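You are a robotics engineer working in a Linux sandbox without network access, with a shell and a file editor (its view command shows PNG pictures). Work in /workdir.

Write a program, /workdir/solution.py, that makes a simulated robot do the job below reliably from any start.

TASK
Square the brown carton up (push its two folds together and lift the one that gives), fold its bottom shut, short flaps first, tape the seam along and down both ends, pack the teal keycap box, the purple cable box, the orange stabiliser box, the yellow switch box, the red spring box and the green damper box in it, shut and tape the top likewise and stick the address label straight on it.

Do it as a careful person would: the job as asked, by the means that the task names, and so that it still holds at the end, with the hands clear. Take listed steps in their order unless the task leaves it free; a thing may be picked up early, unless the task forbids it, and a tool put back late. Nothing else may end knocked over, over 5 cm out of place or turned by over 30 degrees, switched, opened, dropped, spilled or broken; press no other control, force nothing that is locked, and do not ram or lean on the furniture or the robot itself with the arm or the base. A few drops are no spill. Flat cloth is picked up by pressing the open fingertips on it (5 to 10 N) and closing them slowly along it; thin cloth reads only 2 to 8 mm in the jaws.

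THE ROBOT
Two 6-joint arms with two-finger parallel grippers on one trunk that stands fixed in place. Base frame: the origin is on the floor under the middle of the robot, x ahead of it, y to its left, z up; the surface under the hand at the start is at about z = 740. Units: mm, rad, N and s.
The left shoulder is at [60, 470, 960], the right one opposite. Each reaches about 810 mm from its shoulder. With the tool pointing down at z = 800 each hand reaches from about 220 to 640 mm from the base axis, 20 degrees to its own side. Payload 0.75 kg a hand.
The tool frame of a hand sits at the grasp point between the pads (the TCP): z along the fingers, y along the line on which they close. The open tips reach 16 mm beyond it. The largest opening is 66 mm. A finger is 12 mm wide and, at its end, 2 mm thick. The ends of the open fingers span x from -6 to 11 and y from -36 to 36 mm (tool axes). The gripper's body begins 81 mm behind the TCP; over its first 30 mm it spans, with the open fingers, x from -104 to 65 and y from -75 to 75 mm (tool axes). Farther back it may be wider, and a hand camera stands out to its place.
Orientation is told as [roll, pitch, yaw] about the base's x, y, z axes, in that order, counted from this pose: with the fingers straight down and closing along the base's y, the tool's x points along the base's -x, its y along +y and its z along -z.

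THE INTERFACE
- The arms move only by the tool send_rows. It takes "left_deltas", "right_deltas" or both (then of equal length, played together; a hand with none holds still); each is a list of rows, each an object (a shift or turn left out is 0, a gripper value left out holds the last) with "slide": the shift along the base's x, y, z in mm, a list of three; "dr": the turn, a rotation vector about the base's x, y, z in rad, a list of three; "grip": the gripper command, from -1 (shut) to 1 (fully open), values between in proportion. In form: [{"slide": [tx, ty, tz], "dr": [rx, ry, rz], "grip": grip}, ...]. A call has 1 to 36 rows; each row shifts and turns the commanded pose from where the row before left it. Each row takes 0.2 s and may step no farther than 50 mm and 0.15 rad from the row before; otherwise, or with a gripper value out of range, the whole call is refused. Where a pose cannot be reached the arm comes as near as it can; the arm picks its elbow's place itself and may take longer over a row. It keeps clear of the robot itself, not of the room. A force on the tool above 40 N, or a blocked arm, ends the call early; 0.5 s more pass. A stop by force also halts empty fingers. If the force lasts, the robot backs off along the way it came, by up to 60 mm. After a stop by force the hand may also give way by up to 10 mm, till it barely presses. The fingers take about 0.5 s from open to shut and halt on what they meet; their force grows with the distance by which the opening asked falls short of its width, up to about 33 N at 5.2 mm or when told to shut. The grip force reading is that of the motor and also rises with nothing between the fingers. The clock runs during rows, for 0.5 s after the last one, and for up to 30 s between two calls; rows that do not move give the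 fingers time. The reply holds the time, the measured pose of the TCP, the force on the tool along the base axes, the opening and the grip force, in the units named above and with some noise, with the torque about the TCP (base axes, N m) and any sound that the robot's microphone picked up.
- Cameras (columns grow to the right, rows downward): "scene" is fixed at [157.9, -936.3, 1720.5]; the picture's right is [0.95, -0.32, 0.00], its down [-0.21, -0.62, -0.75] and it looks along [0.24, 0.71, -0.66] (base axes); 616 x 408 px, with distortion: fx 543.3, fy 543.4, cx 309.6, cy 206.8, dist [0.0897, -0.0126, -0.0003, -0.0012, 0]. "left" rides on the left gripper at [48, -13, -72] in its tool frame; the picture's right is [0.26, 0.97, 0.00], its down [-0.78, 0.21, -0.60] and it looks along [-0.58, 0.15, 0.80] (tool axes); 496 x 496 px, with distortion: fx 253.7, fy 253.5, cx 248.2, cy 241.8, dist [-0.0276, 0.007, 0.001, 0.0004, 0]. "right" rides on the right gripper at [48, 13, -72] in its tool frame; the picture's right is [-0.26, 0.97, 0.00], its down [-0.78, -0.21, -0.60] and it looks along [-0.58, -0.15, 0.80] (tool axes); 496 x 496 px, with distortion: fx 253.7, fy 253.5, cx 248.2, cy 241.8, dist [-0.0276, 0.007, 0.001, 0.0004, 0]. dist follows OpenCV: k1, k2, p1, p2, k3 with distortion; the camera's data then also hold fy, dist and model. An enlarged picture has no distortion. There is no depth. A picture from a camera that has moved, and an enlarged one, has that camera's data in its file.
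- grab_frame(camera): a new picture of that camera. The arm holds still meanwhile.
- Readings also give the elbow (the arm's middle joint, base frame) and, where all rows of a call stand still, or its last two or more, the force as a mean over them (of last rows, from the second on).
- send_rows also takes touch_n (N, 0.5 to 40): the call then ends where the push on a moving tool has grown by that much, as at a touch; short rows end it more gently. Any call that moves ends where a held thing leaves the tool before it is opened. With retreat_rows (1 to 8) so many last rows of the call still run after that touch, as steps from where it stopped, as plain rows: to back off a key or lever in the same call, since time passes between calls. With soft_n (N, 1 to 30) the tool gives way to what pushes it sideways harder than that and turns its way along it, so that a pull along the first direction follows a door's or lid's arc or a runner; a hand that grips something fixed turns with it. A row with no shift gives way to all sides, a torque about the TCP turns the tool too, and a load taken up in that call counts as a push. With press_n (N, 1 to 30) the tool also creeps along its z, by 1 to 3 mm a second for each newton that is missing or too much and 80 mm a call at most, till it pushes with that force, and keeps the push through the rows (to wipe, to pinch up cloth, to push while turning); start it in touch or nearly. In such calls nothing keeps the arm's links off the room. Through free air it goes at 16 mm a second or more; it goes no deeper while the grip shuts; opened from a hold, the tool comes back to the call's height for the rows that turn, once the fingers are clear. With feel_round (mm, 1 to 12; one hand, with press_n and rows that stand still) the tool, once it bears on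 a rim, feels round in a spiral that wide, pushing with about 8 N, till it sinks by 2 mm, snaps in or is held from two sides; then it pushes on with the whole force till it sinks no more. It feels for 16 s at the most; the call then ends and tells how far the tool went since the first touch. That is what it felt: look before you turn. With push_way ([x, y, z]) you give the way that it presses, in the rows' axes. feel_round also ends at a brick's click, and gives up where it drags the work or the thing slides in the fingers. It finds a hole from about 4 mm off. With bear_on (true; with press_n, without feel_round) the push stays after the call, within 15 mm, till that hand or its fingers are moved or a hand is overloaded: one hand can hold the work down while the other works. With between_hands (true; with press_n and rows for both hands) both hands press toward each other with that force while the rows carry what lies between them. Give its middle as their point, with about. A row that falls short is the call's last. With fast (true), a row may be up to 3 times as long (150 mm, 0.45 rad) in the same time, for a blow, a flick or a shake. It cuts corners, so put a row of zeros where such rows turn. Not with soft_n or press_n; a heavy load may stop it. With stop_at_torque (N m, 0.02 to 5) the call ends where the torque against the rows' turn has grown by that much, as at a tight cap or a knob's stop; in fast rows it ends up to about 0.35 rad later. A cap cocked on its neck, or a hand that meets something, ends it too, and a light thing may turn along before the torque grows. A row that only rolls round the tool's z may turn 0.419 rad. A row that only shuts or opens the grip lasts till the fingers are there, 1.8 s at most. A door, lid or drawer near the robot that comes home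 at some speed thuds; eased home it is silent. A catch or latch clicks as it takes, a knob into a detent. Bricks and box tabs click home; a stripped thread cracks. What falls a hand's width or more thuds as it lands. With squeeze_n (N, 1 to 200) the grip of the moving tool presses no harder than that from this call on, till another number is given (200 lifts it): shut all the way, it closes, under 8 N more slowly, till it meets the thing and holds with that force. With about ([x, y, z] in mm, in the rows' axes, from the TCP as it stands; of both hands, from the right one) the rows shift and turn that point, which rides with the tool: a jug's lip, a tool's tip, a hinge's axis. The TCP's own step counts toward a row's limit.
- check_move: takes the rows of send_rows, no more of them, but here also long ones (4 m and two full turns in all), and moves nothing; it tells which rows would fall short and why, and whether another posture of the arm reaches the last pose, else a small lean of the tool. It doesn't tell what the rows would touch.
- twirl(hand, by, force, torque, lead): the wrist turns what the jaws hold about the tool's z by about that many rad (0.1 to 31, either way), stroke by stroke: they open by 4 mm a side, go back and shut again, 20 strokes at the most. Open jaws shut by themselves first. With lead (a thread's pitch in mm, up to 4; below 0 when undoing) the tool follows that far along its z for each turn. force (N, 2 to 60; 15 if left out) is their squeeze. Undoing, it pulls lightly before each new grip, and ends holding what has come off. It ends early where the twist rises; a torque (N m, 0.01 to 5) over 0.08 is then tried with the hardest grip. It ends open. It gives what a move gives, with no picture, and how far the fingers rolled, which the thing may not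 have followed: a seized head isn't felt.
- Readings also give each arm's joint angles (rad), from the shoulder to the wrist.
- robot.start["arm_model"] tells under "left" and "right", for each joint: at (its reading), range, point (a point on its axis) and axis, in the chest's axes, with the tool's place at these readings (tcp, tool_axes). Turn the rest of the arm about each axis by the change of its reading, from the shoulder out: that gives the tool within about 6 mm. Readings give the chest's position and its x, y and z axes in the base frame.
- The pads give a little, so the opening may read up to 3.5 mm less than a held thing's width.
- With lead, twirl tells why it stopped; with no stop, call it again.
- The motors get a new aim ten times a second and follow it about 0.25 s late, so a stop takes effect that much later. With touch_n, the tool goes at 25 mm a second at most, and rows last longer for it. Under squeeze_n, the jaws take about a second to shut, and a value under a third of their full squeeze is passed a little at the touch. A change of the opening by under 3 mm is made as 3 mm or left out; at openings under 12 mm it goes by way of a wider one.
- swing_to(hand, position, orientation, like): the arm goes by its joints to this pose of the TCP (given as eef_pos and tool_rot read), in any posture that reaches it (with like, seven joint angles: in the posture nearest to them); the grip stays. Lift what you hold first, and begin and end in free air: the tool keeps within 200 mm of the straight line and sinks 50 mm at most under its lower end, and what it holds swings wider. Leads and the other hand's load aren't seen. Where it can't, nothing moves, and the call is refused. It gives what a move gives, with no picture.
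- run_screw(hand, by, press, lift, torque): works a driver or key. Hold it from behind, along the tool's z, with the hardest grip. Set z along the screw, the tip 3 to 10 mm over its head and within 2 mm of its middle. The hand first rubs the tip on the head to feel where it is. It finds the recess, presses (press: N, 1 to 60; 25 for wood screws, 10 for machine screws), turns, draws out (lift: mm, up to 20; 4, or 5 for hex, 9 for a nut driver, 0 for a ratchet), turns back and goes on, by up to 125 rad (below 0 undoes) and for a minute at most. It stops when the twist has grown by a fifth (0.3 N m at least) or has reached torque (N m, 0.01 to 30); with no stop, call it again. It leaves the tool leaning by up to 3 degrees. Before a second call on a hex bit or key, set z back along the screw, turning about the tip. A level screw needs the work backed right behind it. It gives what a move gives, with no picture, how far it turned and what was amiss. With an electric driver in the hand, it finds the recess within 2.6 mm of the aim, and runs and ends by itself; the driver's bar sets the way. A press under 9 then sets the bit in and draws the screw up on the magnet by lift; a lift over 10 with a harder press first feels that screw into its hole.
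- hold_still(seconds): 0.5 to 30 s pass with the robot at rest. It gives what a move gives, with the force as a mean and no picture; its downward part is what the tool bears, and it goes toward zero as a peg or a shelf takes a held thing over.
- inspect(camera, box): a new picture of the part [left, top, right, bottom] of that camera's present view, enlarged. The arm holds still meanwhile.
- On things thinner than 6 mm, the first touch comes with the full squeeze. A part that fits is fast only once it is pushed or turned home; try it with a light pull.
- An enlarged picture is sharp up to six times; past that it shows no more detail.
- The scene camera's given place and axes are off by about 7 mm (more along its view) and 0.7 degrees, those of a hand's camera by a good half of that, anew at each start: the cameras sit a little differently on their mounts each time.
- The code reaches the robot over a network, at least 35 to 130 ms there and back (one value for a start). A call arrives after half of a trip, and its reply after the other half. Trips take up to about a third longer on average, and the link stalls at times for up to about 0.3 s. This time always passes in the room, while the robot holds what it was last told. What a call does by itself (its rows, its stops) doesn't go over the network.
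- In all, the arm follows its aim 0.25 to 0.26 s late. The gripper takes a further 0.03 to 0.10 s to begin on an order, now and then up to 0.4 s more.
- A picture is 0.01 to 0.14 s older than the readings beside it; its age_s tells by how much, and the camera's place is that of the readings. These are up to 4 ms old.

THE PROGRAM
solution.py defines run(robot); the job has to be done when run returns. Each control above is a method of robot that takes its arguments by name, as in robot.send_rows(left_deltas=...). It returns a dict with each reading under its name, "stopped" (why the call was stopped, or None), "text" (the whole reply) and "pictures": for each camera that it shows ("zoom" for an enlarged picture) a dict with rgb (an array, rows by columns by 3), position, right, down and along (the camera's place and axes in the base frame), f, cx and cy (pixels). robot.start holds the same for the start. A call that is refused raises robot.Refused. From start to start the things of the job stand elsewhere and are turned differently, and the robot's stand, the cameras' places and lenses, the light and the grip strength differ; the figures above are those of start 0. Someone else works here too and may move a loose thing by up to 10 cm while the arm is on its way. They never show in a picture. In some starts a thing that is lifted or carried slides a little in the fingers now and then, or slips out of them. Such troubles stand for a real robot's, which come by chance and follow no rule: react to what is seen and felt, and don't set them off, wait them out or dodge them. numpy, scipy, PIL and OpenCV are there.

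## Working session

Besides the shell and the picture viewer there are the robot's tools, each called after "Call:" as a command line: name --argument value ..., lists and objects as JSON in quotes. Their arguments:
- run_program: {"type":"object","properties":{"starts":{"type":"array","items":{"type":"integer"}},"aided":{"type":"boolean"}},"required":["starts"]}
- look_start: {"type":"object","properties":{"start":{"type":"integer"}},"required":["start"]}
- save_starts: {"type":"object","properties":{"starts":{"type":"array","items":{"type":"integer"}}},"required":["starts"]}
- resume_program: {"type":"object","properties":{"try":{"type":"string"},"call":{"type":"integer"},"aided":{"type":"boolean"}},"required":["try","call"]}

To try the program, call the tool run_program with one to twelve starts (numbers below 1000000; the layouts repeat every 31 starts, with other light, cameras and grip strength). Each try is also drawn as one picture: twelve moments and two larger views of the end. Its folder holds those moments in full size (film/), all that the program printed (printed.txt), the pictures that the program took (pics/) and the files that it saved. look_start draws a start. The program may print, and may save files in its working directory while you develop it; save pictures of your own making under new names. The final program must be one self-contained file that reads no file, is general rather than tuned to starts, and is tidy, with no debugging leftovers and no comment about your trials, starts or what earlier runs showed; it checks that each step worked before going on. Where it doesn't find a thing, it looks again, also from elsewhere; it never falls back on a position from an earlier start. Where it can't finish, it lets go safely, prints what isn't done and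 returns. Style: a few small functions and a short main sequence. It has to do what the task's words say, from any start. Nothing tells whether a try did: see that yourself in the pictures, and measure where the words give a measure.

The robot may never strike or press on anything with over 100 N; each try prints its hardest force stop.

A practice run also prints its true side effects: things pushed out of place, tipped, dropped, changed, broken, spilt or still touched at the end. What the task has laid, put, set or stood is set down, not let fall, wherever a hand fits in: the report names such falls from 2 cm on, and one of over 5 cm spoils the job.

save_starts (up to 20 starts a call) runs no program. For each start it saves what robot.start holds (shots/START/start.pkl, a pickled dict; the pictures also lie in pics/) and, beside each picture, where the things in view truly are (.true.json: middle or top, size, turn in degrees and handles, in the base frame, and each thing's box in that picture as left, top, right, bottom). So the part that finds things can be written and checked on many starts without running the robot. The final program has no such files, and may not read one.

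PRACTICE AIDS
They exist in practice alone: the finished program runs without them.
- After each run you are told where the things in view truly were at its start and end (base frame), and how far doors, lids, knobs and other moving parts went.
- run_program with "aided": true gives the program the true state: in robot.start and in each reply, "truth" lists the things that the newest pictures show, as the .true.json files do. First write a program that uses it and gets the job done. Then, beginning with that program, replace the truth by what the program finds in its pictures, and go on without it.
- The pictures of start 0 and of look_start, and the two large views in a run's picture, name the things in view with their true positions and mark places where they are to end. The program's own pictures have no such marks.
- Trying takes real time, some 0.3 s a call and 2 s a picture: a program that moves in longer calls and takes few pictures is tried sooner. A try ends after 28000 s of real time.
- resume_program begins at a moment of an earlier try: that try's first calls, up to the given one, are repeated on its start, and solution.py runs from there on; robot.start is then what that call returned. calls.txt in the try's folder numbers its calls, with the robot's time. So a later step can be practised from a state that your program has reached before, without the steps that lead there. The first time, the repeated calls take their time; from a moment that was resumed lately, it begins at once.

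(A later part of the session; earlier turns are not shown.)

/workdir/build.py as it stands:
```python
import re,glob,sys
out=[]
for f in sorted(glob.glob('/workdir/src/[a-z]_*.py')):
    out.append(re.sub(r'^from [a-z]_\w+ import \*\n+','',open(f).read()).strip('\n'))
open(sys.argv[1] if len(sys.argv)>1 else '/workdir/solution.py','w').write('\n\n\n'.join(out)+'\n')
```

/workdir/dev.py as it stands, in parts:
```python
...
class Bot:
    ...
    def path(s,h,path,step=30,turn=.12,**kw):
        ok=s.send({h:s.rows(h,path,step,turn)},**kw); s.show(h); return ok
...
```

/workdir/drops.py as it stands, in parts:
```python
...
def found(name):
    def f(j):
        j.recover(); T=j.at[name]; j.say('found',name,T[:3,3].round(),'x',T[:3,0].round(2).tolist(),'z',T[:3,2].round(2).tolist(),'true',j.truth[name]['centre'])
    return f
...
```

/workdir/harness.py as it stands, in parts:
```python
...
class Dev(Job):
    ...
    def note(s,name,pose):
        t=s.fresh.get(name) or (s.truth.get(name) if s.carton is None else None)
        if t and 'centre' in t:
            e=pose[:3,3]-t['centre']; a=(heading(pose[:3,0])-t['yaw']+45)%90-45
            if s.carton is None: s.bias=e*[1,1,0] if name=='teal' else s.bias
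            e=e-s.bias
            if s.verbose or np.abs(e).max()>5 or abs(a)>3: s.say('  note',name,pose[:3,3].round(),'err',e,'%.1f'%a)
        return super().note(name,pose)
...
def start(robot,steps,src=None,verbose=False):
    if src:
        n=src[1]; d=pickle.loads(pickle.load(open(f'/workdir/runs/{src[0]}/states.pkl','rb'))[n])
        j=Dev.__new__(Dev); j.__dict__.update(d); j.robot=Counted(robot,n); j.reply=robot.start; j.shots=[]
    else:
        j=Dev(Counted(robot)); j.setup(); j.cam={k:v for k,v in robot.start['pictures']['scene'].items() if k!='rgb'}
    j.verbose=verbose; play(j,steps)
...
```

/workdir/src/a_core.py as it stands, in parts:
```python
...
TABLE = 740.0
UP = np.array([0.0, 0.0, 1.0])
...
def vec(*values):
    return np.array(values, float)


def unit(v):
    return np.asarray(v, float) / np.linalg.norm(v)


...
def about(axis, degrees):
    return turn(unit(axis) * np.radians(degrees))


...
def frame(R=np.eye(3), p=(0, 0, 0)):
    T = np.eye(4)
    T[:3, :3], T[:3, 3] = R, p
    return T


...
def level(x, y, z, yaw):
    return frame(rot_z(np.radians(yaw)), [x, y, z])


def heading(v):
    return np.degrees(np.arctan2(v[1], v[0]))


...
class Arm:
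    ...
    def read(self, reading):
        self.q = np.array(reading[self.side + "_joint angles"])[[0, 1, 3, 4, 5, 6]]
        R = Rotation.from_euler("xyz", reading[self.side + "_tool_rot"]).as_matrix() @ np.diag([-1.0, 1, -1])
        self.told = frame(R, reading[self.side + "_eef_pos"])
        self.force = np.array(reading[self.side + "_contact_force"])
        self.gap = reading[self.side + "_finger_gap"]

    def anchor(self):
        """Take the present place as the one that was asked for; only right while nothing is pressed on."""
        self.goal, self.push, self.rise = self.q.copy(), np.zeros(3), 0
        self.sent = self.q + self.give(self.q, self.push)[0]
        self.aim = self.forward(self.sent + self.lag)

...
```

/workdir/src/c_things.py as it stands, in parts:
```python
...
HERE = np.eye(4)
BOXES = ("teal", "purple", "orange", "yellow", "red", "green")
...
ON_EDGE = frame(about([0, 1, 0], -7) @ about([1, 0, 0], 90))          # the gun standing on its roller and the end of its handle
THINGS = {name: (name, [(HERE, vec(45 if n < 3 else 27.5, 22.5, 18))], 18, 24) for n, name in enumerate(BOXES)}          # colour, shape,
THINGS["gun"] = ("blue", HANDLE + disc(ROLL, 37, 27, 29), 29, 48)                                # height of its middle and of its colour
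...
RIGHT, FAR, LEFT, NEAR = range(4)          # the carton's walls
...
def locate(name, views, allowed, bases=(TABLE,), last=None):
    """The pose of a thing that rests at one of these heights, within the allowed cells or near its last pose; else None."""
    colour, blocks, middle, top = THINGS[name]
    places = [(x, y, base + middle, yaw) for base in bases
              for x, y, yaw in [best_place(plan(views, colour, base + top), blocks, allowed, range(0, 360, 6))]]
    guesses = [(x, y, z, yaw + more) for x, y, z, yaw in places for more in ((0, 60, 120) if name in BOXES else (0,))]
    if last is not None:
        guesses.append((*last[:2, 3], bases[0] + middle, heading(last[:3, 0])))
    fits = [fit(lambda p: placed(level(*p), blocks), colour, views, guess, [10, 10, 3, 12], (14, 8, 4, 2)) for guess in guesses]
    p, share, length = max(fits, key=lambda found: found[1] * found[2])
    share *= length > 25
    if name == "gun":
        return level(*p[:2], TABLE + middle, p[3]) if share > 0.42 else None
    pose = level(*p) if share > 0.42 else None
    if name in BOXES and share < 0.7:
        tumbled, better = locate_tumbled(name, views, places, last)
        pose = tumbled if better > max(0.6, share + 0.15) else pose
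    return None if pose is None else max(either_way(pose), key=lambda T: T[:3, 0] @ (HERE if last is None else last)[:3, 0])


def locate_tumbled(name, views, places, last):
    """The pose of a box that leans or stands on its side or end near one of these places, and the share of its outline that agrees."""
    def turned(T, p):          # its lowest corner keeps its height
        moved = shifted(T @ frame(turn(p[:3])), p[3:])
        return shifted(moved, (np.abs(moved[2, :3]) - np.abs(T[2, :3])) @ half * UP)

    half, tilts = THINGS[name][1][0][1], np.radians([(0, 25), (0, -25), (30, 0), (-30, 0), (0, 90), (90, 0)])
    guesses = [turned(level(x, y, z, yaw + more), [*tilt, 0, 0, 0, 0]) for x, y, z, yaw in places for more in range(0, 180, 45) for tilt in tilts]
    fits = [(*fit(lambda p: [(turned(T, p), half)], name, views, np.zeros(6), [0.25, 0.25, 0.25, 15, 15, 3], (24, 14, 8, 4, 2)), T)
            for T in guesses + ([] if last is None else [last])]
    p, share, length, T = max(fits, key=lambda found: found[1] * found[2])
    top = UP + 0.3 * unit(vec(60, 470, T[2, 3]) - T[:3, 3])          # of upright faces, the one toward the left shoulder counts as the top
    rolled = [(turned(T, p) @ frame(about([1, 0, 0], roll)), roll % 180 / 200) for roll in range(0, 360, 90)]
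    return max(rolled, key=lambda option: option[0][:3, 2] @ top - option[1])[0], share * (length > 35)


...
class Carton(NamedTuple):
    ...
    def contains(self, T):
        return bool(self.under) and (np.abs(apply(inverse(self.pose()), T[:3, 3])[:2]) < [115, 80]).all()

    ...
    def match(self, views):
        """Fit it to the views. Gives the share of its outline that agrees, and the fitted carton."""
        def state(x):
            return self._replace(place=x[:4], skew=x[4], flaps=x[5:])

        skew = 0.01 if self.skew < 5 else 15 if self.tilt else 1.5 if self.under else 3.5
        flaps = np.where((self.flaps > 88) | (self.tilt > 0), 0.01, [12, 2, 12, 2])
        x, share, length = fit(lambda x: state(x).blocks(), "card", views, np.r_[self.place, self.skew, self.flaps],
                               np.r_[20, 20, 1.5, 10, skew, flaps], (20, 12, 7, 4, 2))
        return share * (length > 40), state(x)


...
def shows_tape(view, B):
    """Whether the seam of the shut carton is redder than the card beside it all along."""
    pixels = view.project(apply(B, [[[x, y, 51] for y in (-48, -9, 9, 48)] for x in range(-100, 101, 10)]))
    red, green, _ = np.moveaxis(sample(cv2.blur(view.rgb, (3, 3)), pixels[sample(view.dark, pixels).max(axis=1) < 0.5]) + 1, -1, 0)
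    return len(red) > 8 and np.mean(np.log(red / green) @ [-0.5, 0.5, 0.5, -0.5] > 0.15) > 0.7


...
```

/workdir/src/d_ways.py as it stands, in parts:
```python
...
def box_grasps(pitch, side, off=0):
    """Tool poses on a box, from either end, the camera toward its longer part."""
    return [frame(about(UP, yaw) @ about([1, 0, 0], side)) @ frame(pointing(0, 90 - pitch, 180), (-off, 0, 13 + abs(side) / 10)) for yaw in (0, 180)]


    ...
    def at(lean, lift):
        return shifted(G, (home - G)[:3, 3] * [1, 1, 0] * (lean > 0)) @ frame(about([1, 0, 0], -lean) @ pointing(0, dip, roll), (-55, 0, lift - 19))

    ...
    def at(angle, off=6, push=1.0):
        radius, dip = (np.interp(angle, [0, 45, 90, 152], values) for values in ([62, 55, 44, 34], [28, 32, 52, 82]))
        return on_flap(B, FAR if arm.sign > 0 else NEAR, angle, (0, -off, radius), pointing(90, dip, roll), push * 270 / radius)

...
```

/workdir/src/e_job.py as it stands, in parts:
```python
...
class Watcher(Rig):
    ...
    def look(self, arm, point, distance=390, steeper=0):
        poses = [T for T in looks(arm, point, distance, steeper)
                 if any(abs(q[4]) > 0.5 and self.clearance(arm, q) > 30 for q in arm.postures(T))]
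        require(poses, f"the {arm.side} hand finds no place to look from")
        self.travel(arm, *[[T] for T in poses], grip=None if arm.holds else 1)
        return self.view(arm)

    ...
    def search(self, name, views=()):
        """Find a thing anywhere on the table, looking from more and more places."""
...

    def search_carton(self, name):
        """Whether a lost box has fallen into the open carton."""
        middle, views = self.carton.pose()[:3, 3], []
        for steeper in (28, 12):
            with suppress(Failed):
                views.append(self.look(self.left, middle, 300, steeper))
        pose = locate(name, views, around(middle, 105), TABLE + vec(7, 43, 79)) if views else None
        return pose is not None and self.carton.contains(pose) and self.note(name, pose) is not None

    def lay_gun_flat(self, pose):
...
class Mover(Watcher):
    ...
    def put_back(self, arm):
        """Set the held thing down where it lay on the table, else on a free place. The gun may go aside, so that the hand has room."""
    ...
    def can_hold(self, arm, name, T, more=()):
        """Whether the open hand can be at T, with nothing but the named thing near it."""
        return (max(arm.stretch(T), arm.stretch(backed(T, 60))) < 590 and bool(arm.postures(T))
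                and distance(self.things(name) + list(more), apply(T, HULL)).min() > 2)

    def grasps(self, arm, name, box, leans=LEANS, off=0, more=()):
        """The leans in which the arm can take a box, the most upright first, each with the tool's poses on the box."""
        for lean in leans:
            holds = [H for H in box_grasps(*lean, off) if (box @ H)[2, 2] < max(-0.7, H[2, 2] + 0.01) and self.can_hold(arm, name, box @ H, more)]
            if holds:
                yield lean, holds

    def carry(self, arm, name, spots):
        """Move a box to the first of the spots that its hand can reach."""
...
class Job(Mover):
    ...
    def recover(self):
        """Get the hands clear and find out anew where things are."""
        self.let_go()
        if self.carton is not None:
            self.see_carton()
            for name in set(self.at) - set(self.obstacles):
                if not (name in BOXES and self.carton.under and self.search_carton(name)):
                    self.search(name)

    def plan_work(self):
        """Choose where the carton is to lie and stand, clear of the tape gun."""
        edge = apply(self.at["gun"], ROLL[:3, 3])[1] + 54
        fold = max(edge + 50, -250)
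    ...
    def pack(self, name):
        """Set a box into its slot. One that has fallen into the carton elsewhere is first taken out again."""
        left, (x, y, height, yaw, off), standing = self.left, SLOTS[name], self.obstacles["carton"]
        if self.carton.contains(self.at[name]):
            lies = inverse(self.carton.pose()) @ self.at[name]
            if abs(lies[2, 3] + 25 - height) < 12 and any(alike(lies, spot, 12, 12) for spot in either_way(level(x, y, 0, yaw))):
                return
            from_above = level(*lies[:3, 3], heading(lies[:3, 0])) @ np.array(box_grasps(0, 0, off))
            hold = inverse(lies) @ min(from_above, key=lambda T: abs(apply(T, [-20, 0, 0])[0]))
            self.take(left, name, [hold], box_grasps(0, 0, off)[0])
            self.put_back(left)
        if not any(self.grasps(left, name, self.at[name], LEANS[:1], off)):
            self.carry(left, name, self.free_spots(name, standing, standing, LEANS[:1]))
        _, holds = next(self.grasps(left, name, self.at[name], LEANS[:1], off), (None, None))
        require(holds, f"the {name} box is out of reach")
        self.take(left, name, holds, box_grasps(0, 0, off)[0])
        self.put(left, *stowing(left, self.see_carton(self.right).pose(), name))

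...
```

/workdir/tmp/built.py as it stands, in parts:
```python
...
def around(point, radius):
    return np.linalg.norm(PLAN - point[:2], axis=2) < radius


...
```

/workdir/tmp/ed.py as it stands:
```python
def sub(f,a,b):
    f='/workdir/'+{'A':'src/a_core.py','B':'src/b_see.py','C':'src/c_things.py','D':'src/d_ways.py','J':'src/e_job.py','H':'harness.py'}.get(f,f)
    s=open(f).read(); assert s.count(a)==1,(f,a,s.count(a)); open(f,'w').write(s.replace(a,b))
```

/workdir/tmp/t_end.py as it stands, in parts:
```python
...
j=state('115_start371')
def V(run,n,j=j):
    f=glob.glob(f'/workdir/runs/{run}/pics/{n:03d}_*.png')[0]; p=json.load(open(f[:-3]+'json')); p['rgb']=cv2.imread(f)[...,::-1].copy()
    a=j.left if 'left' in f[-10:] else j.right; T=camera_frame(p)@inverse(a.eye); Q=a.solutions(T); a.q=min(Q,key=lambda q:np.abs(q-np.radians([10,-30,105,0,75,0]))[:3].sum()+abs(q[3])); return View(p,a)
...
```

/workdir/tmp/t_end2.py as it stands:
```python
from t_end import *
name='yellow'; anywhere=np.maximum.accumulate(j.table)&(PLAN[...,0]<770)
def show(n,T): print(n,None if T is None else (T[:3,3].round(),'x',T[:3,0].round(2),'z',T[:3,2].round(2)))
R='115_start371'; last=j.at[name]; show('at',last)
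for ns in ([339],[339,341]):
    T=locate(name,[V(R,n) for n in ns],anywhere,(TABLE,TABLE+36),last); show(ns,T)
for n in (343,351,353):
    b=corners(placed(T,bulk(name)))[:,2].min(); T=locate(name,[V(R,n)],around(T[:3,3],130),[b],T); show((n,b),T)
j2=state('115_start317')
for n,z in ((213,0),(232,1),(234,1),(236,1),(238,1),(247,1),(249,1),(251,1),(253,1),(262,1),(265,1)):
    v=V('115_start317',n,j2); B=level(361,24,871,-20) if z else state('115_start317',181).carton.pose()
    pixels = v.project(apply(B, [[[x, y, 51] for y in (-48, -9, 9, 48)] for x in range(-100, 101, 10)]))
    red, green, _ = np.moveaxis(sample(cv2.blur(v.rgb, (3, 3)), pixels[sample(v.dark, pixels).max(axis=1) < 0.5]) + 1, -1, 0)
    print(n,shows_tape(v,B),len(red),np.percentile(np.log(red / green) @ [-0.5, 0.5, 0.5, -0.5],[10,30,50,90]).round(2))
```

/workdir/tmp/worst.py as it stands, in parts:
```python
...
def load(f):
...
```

```bash
cd /workdir/tmp; cat ed.py | head -20; grep -n "def travel" -A28 ../src/a_core.py; cat > e1.py <<'E'
from ed import *
sub('C','''    colour, blocks, middle, top = THINGS[name]
    places = [''','''    colour, blocks, middle, top = THINGS[name]
    if name in BOXES and last is not None and last[2, 2] < 0.97:          # from above, a box on its end passes for a flat one
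        pose, share = locate_tumbled(name, views, [], last)
        if share > 0.7:
            return pose
    places = [''')
sub('C','''    top = UP + 0.3 * unit(vec(60, 470, T[2, 3]) - T[:3, 3])          # of upright faces, the one toward the left shoulder counts as the top
''','''    top = UP if last is None else UP + 0.3 * last[:3, 2]          # an upright face that counted as the top goes on to do so
''')
sub('C','''        return share * (length > 40), state(x)
''','''        if self.flaps[LEFT] > 88:          # the outline is the same with the taped end up or down
            share += 0.1 if any(shows_tape(view, state(x).pose()) for view in views) else -0.1
        return share * (length > 40), state(x)
''')
sub('J','''    def search_carton(self, name):
        """Whether a lost box has fallen into the open carton."""
        middle, views = self.carton.pose()[:3, 3], []
        for steeper in (28, 12):
            with suppress(Failed):
                views.append(self.look(self.left, middle, 300, steeper))
        pose = locate(name, views, around(middle, 105), TABLE + vec(7, 43, 79)) if views else None
        return pose is not None and self.carton.contains(pose) and self.note(name, pose) is not None
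''','''    def look_twice(self, name, point, reach, bases, slopes):
        """The pose of a box near a point, from looks of different steepness, or None."""
        views = []
        for steeper in slopes:
            with suppress(Failed):
                views.append(self.look(self.left, point, 300, steeper))
        return locate(name, views, around(point, reach), TABLE + bases) if views else None

    def search_carton(self, name):
        """Whether a lost box has fallen into the open carton."""
        pose = self.look_twice(name, self.carton.pose()[:3, 3], 105, vec(7, 43, 79), (28, 12))
        return pose is not None and self.carton.contains(pose) and self.note(name, pose) is not None

    def examine(self, name):
        """Make sure how a box that has fallen rests on the table."""
        pose = self.look_twice(name, self.at[name][:3, 3], 60, vec(0, 36), (-12, 24))
        if pose is not None:
            self.note(name, pose)
''')
sub('J','''                    self.search(name)

    def plan_work''','''                    self.search(name)
                    if name in BOXES and name in self.lifted:
                        self.examine(name)

    def plan_work''')
sub('J','''        for lean in leans:
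            holds = [H for H in box_grasps(*lean, off) if (box @ H)[2, 2] < max(-0.7, H[2, 2] + 0.01) and self.can_hold(arm, name, box @ H, more)]
''','''        for lean in leans:
            holds = [face @ H for H in box_grasps(*lean, off) for face in (HERE, UPSIDE_DOWN)
                     if (box @ face @ H)[2, 2] < max(-0.7, H[2, 2] + 0.01) and self.can_hold(arm, name, box @ face @ H, more)]
''')
sub('C','''THINGS = {name''','''UPSIDE_DOWN = frame(about([1, 0, 0], 180))
THINGS = {name''')
sub('J','''            from_above = level(*lies[:3, 3], heading(lies[:3, 0])) @ np.array(box_grasps(0, 0, off))
''','''            from_above = level(*lies[:3, 3], heading(lies[:3, 0 if abs(lies[2, 0]) < 0.7 else 2])) @ np.array(box_grasps(0, 0, off))
''')
sub('J','''            self.put_back(left)
        if not any''','''            self.put_back(left)
            self.examine(name)
        if not any''')
E
python3 e1.py; python3 t_end2.py | head -7; cd ..; sed -n 1,200p harness.py | grep -n "def start" -A22; grep -n "def play" -A22 harness.py; awk '$1>=262 && $1<=300' runs/115_start371/calls.txt
```

```text
def sub(f,a,b):
    f='/workdir/'+{'A':'src/a_core.py','B':'src/b_see.py','C':'src/c_things.py','D':'src/d_ways.py','J':'src/e_job.py','H':'harness.py'}.get(f,f)
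    s=open(f).read(); assert s.count(a)==1,(f,a,s.count(a)); open(f,'w').write(s.replace(a,b))
393:    def travel(self, arm, *ways, grip=None):
394-        """Go through free air to the beginning of the best of these ways, and tell which that is."""
395-        number, q = arm.best(*ways)
396-        for _ in range(3):
397-            with suppress(Short):
398-                self.play({arm: self.way(arm, q)}, {arm: grip}, free=True)
399-            if np.abs(arm.q - q).max() < 0.35:
400-                return number
401-        raise Failed(f"the {arm.side} arm did not get to its place")
402-
403-    def settle(self, arm, T):
404-        """Take up what is left of the way to T, in free air."""
405-        arm.anchor()
406-        self.go(arm, T, free=True)
407-
408-    def grip(self, arm, value, squeeze=200):
409-        self.send({arm: [{"grip": value}]}, squeeze_n=squeeze)
410-        return arm.gap
at (array([438., 502., 756.]), 'x', array([0.01, 1.  , 0.  ]), 'z', array([0., 0., 1.]))
[339] None
[339, 341] (array([444., 499., 765.]), 'x', array([0.  , 0.01, 1.  ]), 'z', array([-0.11, -0.99,  0.01]))
(343, np.float64(737.4988120168236)) (array([443., 498., 766.]), 'x', array([-0.,  0.,  1.]), 'z', array([-0.12, -0.99,  0.  ]))
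(351, np.float64(738.2790226329877)) (array([451., 496., 750.]), 'x', array([-0.99,  0.12,  0.  ]), 'z', array([0., 0., 1.]))
(353, np.float64(732.443453464105)) (array([448., 500., 758.]), 'x', array([-0.99,  0.12,  0.  ]), 'z', array([0., 0., 1.]))
213 True 21 [0.27 0.28 0.28 0.29]
199:def start(robot,steps,src=None,verbose=False):
200-    if src:
59:    def play(s,paths,grips=None,free=False):
60-        want={a:a.true(p[-1][:6]) for a,p in paths.items()}; f=s.robot._r
61-        if isinstance(f,Fake): f.check(s,paths,grips)
62-        super().play(paths,grips,free)
63-        s.keep()
64-        if s.verbose:
65-            for a in paths: s.say('    ',a.side[0],apply(a.true(),TIP).round(),'err',(apply(a.true(),TIP)-apply(want[a],TIP)).round(),'F',a.force.round(),'gap',a.gap)
66-    def note(s,name,pose):
67-        t=s.fresh.get(name) or (s.truth.get(name) if s.carton is None else None)
68-        if t and 'centre' in t:
69-            e=pose[:3,3]-t['centre']; a=(heading(pose[:3,0])-t['yaw']+45)%90-45
70-            if s.carton is None: s.bias=e*[1,1,0] if name=='teal' else s.bias
71-            e=e-s.bias
72-            if s.verbose or np.abs(e).max()>5 or abs(a)>3: s.say('  note',name,pose[:3,3].round(),'err',e,'%.1f'%a)
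73-        return super().note(name,pose)
74-    def see_carton(s,*arms):
75-        if isinstance(s.robot._r,Fake):
76-            c=(s.outcomes+[s.carton])[0]; s.obstacles['carton']=[c.bulk()]
77-            for a in arms or s.arms: s.look(a,c.bulk()[0][:3,3])
78-            s.adopt(c); return c
79-        n=len(s.shots); old=Carton.match; shares=[]
80-        def m(c,*a,**kw): r=old(c,*a,**kw); shares.append(r[0]); return r
81-        Carton.match=m
--
179:def play(j,steps):
180-    """steps: numbers in the plan, or functions of the job"""
181-    try:
182-        plan=plan_of(j); recover=j.recover
183-        for st in steps:
184-            if callable(st): st(j); continue
185-            if st>=len(plan): break
186-            name,step=plan[st]
187-            class J: robot=j.robot; recover=staticmethod(logged(j,j.recover))
188-            if not attempt(J,logged(j,step)):
189-                j.say('GAVE UP',name)
190-                with suppress(Failed): j.let_go()
191-                return
192-            j.save('%d %s'%(st,name))
193-        j.say('END')
194-    except Exception as e:
195-        j.say('CRASH',repr(e),' < '.join(f'{f.name}:{f.lineno}' for f in traceback.extract_tb(e.__traceback__)[::-1][:6]))
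196-    finally:
197-        if j.shots: pickle.dump(j.shots,open('shots.pkl','wb'))
198-        if STATES and not isinstance(j.robot._r,Fake): pickle.dump(STATES,open('states.pkl','wb'))
199-def start(robot,steps,src=None,verbose=False):
200-    if src:
201-        n=src[1]; d=pickle.loads(pickle.load(open(f'/workdir/runs/{src[0]}/states.pkl','rb'))[n])
262 641.2 s send_rows
263 644.9 s send_rows
264 649.6 s send_rows
265 649.7 s grab_frame
266 651.4 s send_rows
267 651.6 s grab_frame
268 653.1 s send_rows
269 654.9 s send_rows
270 656.5 s send_rows
271 658.9 s send_rows
272 663.1 s send_rows
273 663.2 s grab_frame
274 665.3 s send_rows
275 667.1 s send_rows
276 668.3 s send_rows
277 670.8 s send_rows
278 672.6 s send_rows
279 672.7 s grab_frame
280 674.4 s send_rows
281 674.5 s grab_frame
282 676.0 s send_rows
283 677.8 s send_rows
284 679.4 s send_rows
285 682.5 s send_rows
286 686.1 s send_rows
287 686.2 s grab_frame
288 687.5 s send_rows
289 687.6 s grab_frame
290 693.6 s send_rows
291 693.8 s grab_frame
292 696.0 s send_rows
293 696.1 s grab_frame
294 703.3 s send_rows
295 703.4 s grab_frame
296 707.3 s send_rows
297 707.4 s grab_frame
298 713.3 s send_rows
299 713.4 s grab_frame
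300 716.4 s send_rows
```

```bash
cd /workdir; sed -n 199,225p harness.py; grep -n "def best" -A22 src/a_core.py; cd tmp; cat > t3.py <<'E'
from t_end import *
R='115_start371'; S=pickle.load(open(f'/workdir/runs/{R}/states.pkl','rb')); print(sorted(S)[-12:], j.n, j.left.holds, j.lifted.keys(), j.obstacles.keys())
T=locate('yellow',[V(R,n) for n in (339,341)],around(j.at['yellow'][:3,3],200),(TABLE,TABLE+36),None)
for n in (339,341,343,351,353):
    P,s=locate_tumbled('yellow',[V(R,n)],[],T); print(n,P[:3,3].round(),P[:3,0].round(2),s)
E
python3 t3.py
```

```text
def start(robot,steps,src=None,verbose=False):
    if src:
        n=src[1]; d=pickle.loads(pickle.load(open(f'/workdir/runs/{src[0]}/states.pkl','rb'))[n])
        j=Dev.__new__(Dev); j.__dict__.update(d); j.robot=Counted(robot,n); j.reply=robot.start; j.shots=[]
    else:
        j=Dev(Counted(robot)); j.setup(); j.cam={k:v for k,v in robot.start['pictures']['scene'].items() if k!='rgb'}
    j.verbose=verbose; play(j,steps)
STEPS=[*range(9),ends,*range(9,22),ends]
if __name__=='__main__':
    for n in (range(31) if sys.argv[1]=='all' else map(int,sys.argv[1].split(','))):
        print('--- start',n); dry(n,STEPS[:int(sys.argv[2])] if len(sys.argv)>2 else STEPS)
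261:    def best(self, *ways):
262-        """Of several ways through poses, the one that suits the arm best: its number and the posture to begin it in."""
263-        options = []
264-        ways = [[pose[0] if isinstance(pose, tuple) else pose for pose in poses] for poses in ways]
265-        for number, poses in enumerate(ways):
266-            for q in self.postures(self.eased(poses[0])):
267-                try:
268-                    path = np.array([q] + [state[:6] for state in self.line(poses, 25, np.r_[q, 0, 0, 0])])
269-                except Failed:
270-                    continue
271-                slack = np.minimum(path - LIMITS[:, 0], LIMITS[:, 1] - path).min()
272-                cost = 6 * np.abs(np.diff(path, axis=0)).max() + 8 * max(0, 0.25 - slack) + 0.1 * np.abs(q - self.goal).sum()
273-                options.append((cost + 0.3 * number / len(ways), number, q))
274-        if not options:
275-            raise Failed(f"the {self.side} arm cannot reach {np.round(ways[0][-1][:3, 3])}")
276-        return min(options, key=lambda option: option[0])[1:]
277-
278-    def sweep(self, *postures):
279-        """States on the way through postures, each joint turning evenly. The others wait while the wrist is nearly straight."""
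280-        path, knots = [], [self.goal]
281-        for b in [np.r_[q[:4], np.copysign(max(abs(q[4]), 0.3), q[4]), q[5]] for q in postures[:-1]] + [postures[-1]]:
282-            a = knots[-1]
283-            if a[4] * b[4] < 0 or abs(a[4]) < 0.2:
[269, 271, 272, 274, 275, 277, 278, 280, 282, 283, 285, 286] 286 yellow dict_keys(['yellow']) dict_keys(['red', 'label', 'carton', 'green', 'gun', 'teal', 'purple', 'orange'])
339 [444. 499. 765.] [0.   0.01 1.  ] 0.0
341 [444. 499. 765.] [0.   0.01 1.  ] 1.0
343 [443. 498. 766.] [-0.  0.  1.] 1.0
351 [443. 499. 766.] [-0.02  0.01  1.  ] 0.6756756756756757
353 [442. 498. 767.] [-0.01  0.02  1.  ] 0.993006993006993
```

```bash
cd /workdir/tmp; cat > e2.py <<'E'
from ed import *
sub('C','''        pose, share = locate_tumbled(name, views, [], last)
        if share > 0.7:''','''        pose, share = locate_tumbled(name, views, [], last)
        if share > 0.6:''')
sub('J','''                    if name in BOXES and name in self.lifted:
''','''                    if name in BOXES:
''')
sub('J','''"""Make sure how a box that has fallen rests on the table."""''','''"""Make sure how a box that was lost rests on the table."""''')
E
python3 e2.py; cd ..; head -12 harness.py; cat > solution.py <<'E'
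import sys; sys.path.insert(0,'/workdir')
from drops import *
def fresh(j):
    j.left.carry(); j.left.gap=66
def run(robot): start(robot,[fresh,found('yellow'),14,15,16,17,peek],src=('115_start371',286))
E
cat old/stub*.py 2>/dev/null | head; cat runs/113_start337/solution.py | head -20; cat runs/111_start21/solution.py | head
```

```text
"""development only: logging, resuming, dry runs"""
import sys,pickle,glob,os,time,traceback
sys.path.insert(0,'/workdir/src'); sys.path.insert(0,'/workdir')
import a_core,b_see,c_things,d_ways,e_job
from e_job import *
del run
np.set_printoptions(precision=1,suppress=True,linewidth=220)
def _box(lo,hi,d=9):
    g=np.stack(np.meshgrid(*[np.linspace(a,b,max(2,int((b-a)/d)+1)) for a,b in zip(lo,hi)],indexing='ij'),-1).reshape(-1,3)
    return g[((g==lo)|(g==hi)).any(1)]
BODY=np.r_[_box((-28,-76,-110),(28,76,-81)),_box((-30,-35,-230),(30,35,-110)),_box((-104,-25,-150),(-30,25,-108)),_box((30,-25,-95),(65,25,-72))]
def fingers(gap=0):
import sys; sys.path.insert(0,'/workdir')
from harness import *
def near(j):
    j.rolls=True; B=j.carton.pose(); import dv
    for a in j.arms:
        q=a.q.copy(); a.read(j.reply); j.say(a.side,'dq',np.degrees(a.q-q).round(1),'F',a.force,'gap',a.gap)
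    j.say(j.reply['text'][:200]); j.peek('start')
    R=j.right; G=R.true()@inverse(R.hold); j.scene(apply(B,[-105,0,30]),70); Gt=dv.gunpose(j.fresh['gun'],G[:3,:3])
    j.say('read',apply(inverse(B)@G,ROLLER[:3,3]).round(),'true',apply(inverse(B),Gt[:3,3]).round(),round(-np.degrees(np.arcsin(B[:3,0]@Gt[:3,0]))))
    with suppress(Failed): j.end_tape(B)
    j.peek('end')
    with suppress(Failed): j.cut_tape(B)
    j.peek('cut')
    way,back=steadying(B); j.go(j.left,*back,free=True); j.adopt(j.carton.folded(LONG,90)); j.rest(j.left); j.return_gun(); ends(j)
def run(robot):
    start(robot,[near],src=('112_start337',337))
import sys; sys.path.insert(0,'/workdir')
from drops import *
def lean(name,other):
    return drop(name,lambda j:[j.at[other]@level(0,s*(THINGS[name][1][0][1][0]+14),39,y) for s in (1,-1) for y in (90,-90)])
def run(robot):
    start(robot,[found('orange'),13,peek,lean('yellow','red'),found('yellow'),14,peek],src=('109_start21',300))
```

```bash
cd /workdir; grep -n "def read" -A16 src/a_core.py; grep -n "def anchor" -A10 src/a_core.py; grep -n "def send" -A22 src/a_core.py;  grep -n "def play" -A32 src/a_core.py
```

```text
147:    def read(self, reading):
148-        self.q = np.array(reading[self.side + "_joint angles"])[[0, 1, 3, 4, 5, 6]]
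149-        R = Rotation.from_euler("xyz", reading[self.side + "_tool_rot"]).as_matrix() @ np.diag([-1.0, 1, -1])
150-        self.told = frame(R, reading[self.side + "_eef_pos"])
151-        self.force = np.array(reading[self.side + "_contact_force"])
152-        self.gap = reading[self.side + "_finger_gap"]
153-
154-    def anchor(self):
155-        """Take the present place as the one that was asked for; only right while nothing is pressed on."""
156-        self.goal, self.push, self.rise = self.q.copy(), np.zeros(3), 0
157-        self.sent = self.q + self.give(self.q, self.push)[0]
158-        self.aim = self.forward(self.sent + self.lag)
159-
160-    def chain(self, q):
161-        """The joints' axes, a point on each, and the tool's pose."""
162-        waist = rot_z(self.sign * q[0])
163-        upper = waist @ rot_y(q[1])
154:    def anchor(self):
155-        """Take the present place as the one that was asked for; only right while nothing is pressed on."""
156-        self.goal, self.push, self.rise = self.q.copy(), np.zeros(3), 0
157-        self.sent = self.q + self.give(self.q, self.push)[0]
158-        self.aim = self.forward(self.sent + self.lag)
159-
160-    def chain(self, q):
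161-        """The joints' axes, a point on each, and the tool's pose."""
162-        waist = rot_z(self.sign * q[0])
163-        upper = waist @ rot_y(q[1])
164-        fore = upper @ rot_y(q[2]) @ rot_z(self.sign * q[3])
305:    def send(self, rows, **options):
306-        self.reply = self.robot.send_rows(**{arm.side + "_deltas": r for arm, r in rows.items()}, **options)
307-        for arm in self.arms:
308-            arm.read(self.reply)
309-        self.sounds += " ".join(line for line in self.reply["text"].splitlines() if line.startswith("heard"))
310-        if self.reply["stopped"]:
311-            for arm in rows:
312-                arm.anchor()
313-                arm.aim = arm.told
314-            raise Failed(self.reply["stopped"].split(";")[0])
315-
316-    def play(self, paths, grips=None, free=False):
317-        """Play joint paths together, the shorter one slowed down. An arm that meets the trunk goes on a little higher."""
318-        n = max(map(len, paths.values()))
319-        times = np.r_[np.arange(1, n), n - 0.4, n - 0.1, n] / n          # easing off keeps the soft joints from overshooting
320-        paths = {arm: resample([np.r_[arm.goal, arm.push], *path], times) for arm, path in paths.items()}
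321-        done = 0
322-        while done < len(times):
323-            before = {arm: (arm.sent, arm.lag, arm.aim) for arm in paths}
324-            rows = {arm: [arm.row(state) for state in path[done:done + 36]] for arm, path in paths.items()}
325-            for arm, grip in (grips or {}).items():
326-                if grip is not None:
327-                    rows[arm][0]["grip"] = grip
316:    def play(self, paths, grips=None, free=False):
317-        """Play joint paths together, the shorter one slowed down. An arm that meets the trunk goes on a little higher."""
318-        n = max(map(len, paths.values()))
319-        times = np.r_[np.arange(1, n), n - 0.4, n - 0.1, n] / n          # easing off keeps the soft joints from overshooting
320-        paths = {arm: resample([np.r_[arm.goal, arm.push], *path], times) for arm, path in paths.items()}
321-        done = 0
322-        while done < len(times):
323-            before = {arm: (arm.sent, arm.lag, arm.aim) for arm in paths}
324-            rows = {arm: [arm.row(state) for state in path[done:done + 36]] for arm, path in paths.items()}
325-            for arm, grip in (grips or {}).items():
326-                if grip is not None:
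327-                    rows[arm][0]["grip"] = grip
328-            self.send(rows)
329-            short = re.search(r"(left|right) hand out of reach.*?row (\d+)", self.reply["text"])
330-            for arm in paths if short else ():
331-                arm.sent, arm.lag, arm.aim = before[arm]
332-                for state in paths[arm][done:done + int(short[2]) - (arm.side == short[1])]:
333-                    arm.row(state)
334-                arm.rise += 5 * (arm.side == short[1])
335-            if short and max(arm.rise for arm in paths) > 30 * ("robot's body" in self.reply["text"]):
336-                for arm in paths:
337-                    arm.anchor()
338-                raise Short(f"the {short[1]} arm falls short")
339-            done += int(short[2]) - 1 if short else 36
340-        if free:
341-            for arm in paths:
342-                arm.anchor()
343-
344-    def together(self, ways, step=15.0, free=False, grips=None):
345-        """Move the arms through their poses in step with each other."""
346-        paths = {arm: [np.r_[arm.goal, arm.push]] for arm in ways}
347-        for poses in zip(*ways.values()):
348-            parts = {arm: [paths[arm][-1]] + arm.line([pose], step, paths[arm][-1]) for arm, pose in zip(ways, poses)}
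```

```bash
cd /workdir; cat > solution.py <<'E'
import sys; sys.path.insert(0,'/workdir')
from drops import *
def fresh(j):
    j.left.carry()
    for a in j.arms: a.read(j.reply); a.anchor()
def run(robot): start(robot,[fresh,found('yellow'),14,15,16,peek,17,peek],src=('115_start371',286))
E
```

```text
(no output)
```

Call:
resume_program --try "115_start371" --call 286 --aided true

```text
start 371: the program ran to its end; ended at 920 s after 101 calls; force stops 0; side effects: none; picture: runs/116_start371/film.png
truly, at the start (base frame, mm): brown carton middle [456.0, 85.0, 742.0], turned -86.0 degrees; teal keycap box middle [375.0, 269.0, 758.0], turned -9.0 degrees; brown carton inside top [414.0, 82.0, 823.0], turned -86.0 degrees; purple cable box middle [651.0, 231.0, 758.0], turned 115.0 degrees; orange stabiliser box middle [547.0, 261.0, 758.0], turned -1.0 degrees; yellow switch box middle [697.0, 404.0, 758.0], turned -2.0 degrees; red spring box middle [541.0, 370.0, 758.0], turned -39.0 degrees; green damper box middle [444.0, 361.0, 758.0], turned 109.0 degrees; address label middle [622.0, -411.0, 815.0], turned -101.0 degrees; brown carton back bottom flap middle [377.0, -80.0, 751.0], turned to 0.0 degrees (shut 90.0, open 0.0); brown carton front bottom flap middle [367.0, 79.0, 742.0], turned to 0.0 degrees (shut 90.0, open 0.0); brown carton left bottom flap middle [369.0, 115.0, 748.0], turned to 0.0 degrees (shut 90.0, open 0.0); brown carton back wall middle [466.0, -75.0, 751.0], turned to 178.0 degrees (shut 90.0, open 0.0); brown carton left wall middle [454.0, 120.0, 748.0], turned to 2.0 degrees (shut 90.0, open 0.0); brown carton back top flap middle [555.0, -69.0, 751.0], turned to 0.0 degrees (shut 90.0, open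 0.0); brown carton front top flap middle [545.0, 91.0, 742.0], turned to 0.0 degrees (shut 90.0, open 0.0)
truly, at the end (base frame, mm): brown carton middle [334.0, -62.0, 790.0], turned 158.0 degrees; yellow switch box middle [433.0, 31.0, 801.0], turned -25.0 degrees; address label middle [622.0, -411.0, 815.0], turned -101.0 degrees; brown carton front top flap middle [345.0, -33.0, 864.0], turned to 49.7 degrees (shut 90.0, open 0.0); brown carton back top flap middle [378.0, 63.0, 864.0], turned to 51.0 degrees (shut 90.0, open 0.0); brown carton right top flap middle [292.0, 45.0, 835.0], turned to 88.9 degrees (shut 90.0, open 0.0); brown carton back wall middle [390.0, 92.0, 790.0], turned to 92.4 degrees (shut 90.0, open 0.0); brown carton left top flap middle [431.0, -15.0, 835.0], turned to 88.8 degrees (shut 90.0, open 0.0); brown carton right wall middle [253.0, 59.0, 790.0], turned to 87.6 degrees (shut 90.0, open 0.0); brown carton back bottom flap middle [374.0, 54.0, 742.0], turned to 90.0 degrees (shut 90.0, open 0.0); blue tape gun middle [516.0, -257.0, 769.0], turned 3.0 degrees
truly, parts that move: brown carton back bottom flap turns from 90 (shut) to 0 (open) degrees: 0 at the start, -1.9 to 90.3 on the way, 90 at the end; brown carton front bottom flap turns from 90 (shut) to 0 (open) degrees: 0 at the start, 0 to 90.3 on the way, 90 at the end; brown carton left bottom flap turns from 90 (shut) to 0 (open) degrees: 0 at the start, 0 to 149 on the way, 89.7 at the end; brown carton back wall turns from 90 (shut) to 0 (open) degrees: 178 at the start, 45 to 178 on the way, 92.4 at the end; brown carton left wall turns from 90 (shut) to 0 (open) degrees: 2 at the start, 2 to 135 on the way, 87.6 at the end; brown carton back top flap turns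 from 90 (shut) to 0 (open) degrees: 0 at the start, -96.6 to 90.3 on the way, 51 at the end; brown carton front top flap turns from 90 (shut) to 0 (open) degrees: 0 at the start, -95.9 to 90.3 on the way, 49.7 at the end; brown carton left top flap turns from 90 (shut) to 0 (open) degrees: 0 at the start, 0 to 99.9 on the way, 88.8 at the end
  689   carton [366.  25. 791. -19.] skew 92 [-55.   0. -54.  -2.] [0.65] | err [2.22 8.93 0.84] [-0.02 -0.11  1.13] skew 87 bt-55 ft-55 rb89
  709   note yellow [443. 499. 766.] err [-3.95  9.72 -1.17] 19.8
  716   note yellow [445. 498. 766.] err [-2.1   9.2  -1.46] -20.2
  716 found yellow [445. 498. 766.] x [0.08, -0.0, -1.0] z [0.12, 0.99, 0.01] true [447.0, 489.0, 767.0]
  723   note yellow [442. 498. 766.] err [-5.46  8.88 -1.21] 23.9
  724   note yellow [441. 498. 766.] err [-5.58  9.46 -0.82] 26.9
  749   note yellow [439. 503. 756.] err [-4.3   7.87 -2.07] 1.7
  751   note yellow [438. 503. 757.] err [-4.58  7.91 -1.41] 1.0
  759   carton [366.  26. 789. -19.] skew 92 [-56.  -0. -53.  -2.] [0.87] | err [ 2.48 10.06 -1.05] [-0.03  0.03  0.88] skew 87 ft-55
  773 == 14 pack the yellow box done at call 332
  779   note red [539. 380. 757.] err [-2.39 10.5  -0.68] 1.6
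  780   note red [539. 381. 757.] err [-2.32 10.67 -0.55] 1.5
  789   carton [365.  26. 788. -19.] skew 92 [-55.  -1. -52.  -1.] [0.93] | err [ 2.11  8.98 -1.68] [0.02 0.01 0.93] skew 88 bt-55 ft-55
  804 == 15 pack the red box done at call 348
  809   note green [367. 494. 757.] err [-5.02  7.17 -1.23] 1.2
  811   note green [367. 494. 757.] err [-4.96  7.18 -1.37] 1.2
  819   carton [366.  26. 788. -19.] skew 92 [-55.  -1. -52.  -1.] [0.93] | err [ 2.41  9.67 -2.25] [-0.06  0.03  0.98] skew 88 ft-55
  832 == 16 pack the green box done at call 364
  832   peek end [363.  17. 790.] yaw -20 tilt 0 skew 88 bt-55 ft-55 t [ 62  38 -25] -4 p [ 67 -27 -25] 0 o [-16   3 -28] 1 y [57 42 11] -3 r [ 66 -26  11] -1 g [-3  2  9] 0
  838   carton [366.  25. 790. -19.] skew 92 [-55.   0. -55.  -2.] [0.69] | err [2.47 8.58 0.39] [ 0.01 -0.1   1.08] skew 88 bt-55 ft-55 rb89
  919   carton [366.  20. 790. -21.] skew 92 [51. 92. 51. 92.] [0.82, 0.67, 0.61, 0.43] | err [1.05 6.38 0.17] [0.   0.01 1.23] skew 88 bb90 bt51 fb90 ft49 lt88 rt88
  919 == 17 shut the top done at call 386
  919   peek end [365.  14. 790.] yaw -22 tilt 0 skew 88 bb90 bt51 ft49 lt88 rt88 t [ 62  37 -25] -4 p [ 66 -27 -25] 0 o [-16   3 -28] 1 y [57 41 11] -2 r [ 66 -26  11] -1 g [-4  2  9] 0
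  919 END
```

```bash
cd /workdir; python3 harness.py 27 2>&1 | tail -4; python3 build.py; python3 -c "import solution; print(solution.run)"; awk 'length>150 {print FILENAME": "FNR": "length}' solution.py; python3 -m pyflakes solution.py 2>&1 | head; cp solution.py old/built_117.py; cp -r src old/src_117; ls runs | sed 's/.*start//' | sort -n | uniq | tr '\n' ' '
```

```text
      ! end_tape:454>roll:435 {'rshelfload': 4}
      ! cut_tape:462>roll:435 {'rshelfload': 2}
      ! cut_tape:464>roll:435 {'rshelfload': 2}
  905 END
<function run at 0x7f8a18523240>
python3.13: No module named pyflakes
0 1 2 3 4 5 6 7 8 9 10 11 12 13 14 15 18 20 21 22 23 24 25 26 310 312 315 316 317 319 326 327 328 329 330 334 337 338 340 368 371 
```

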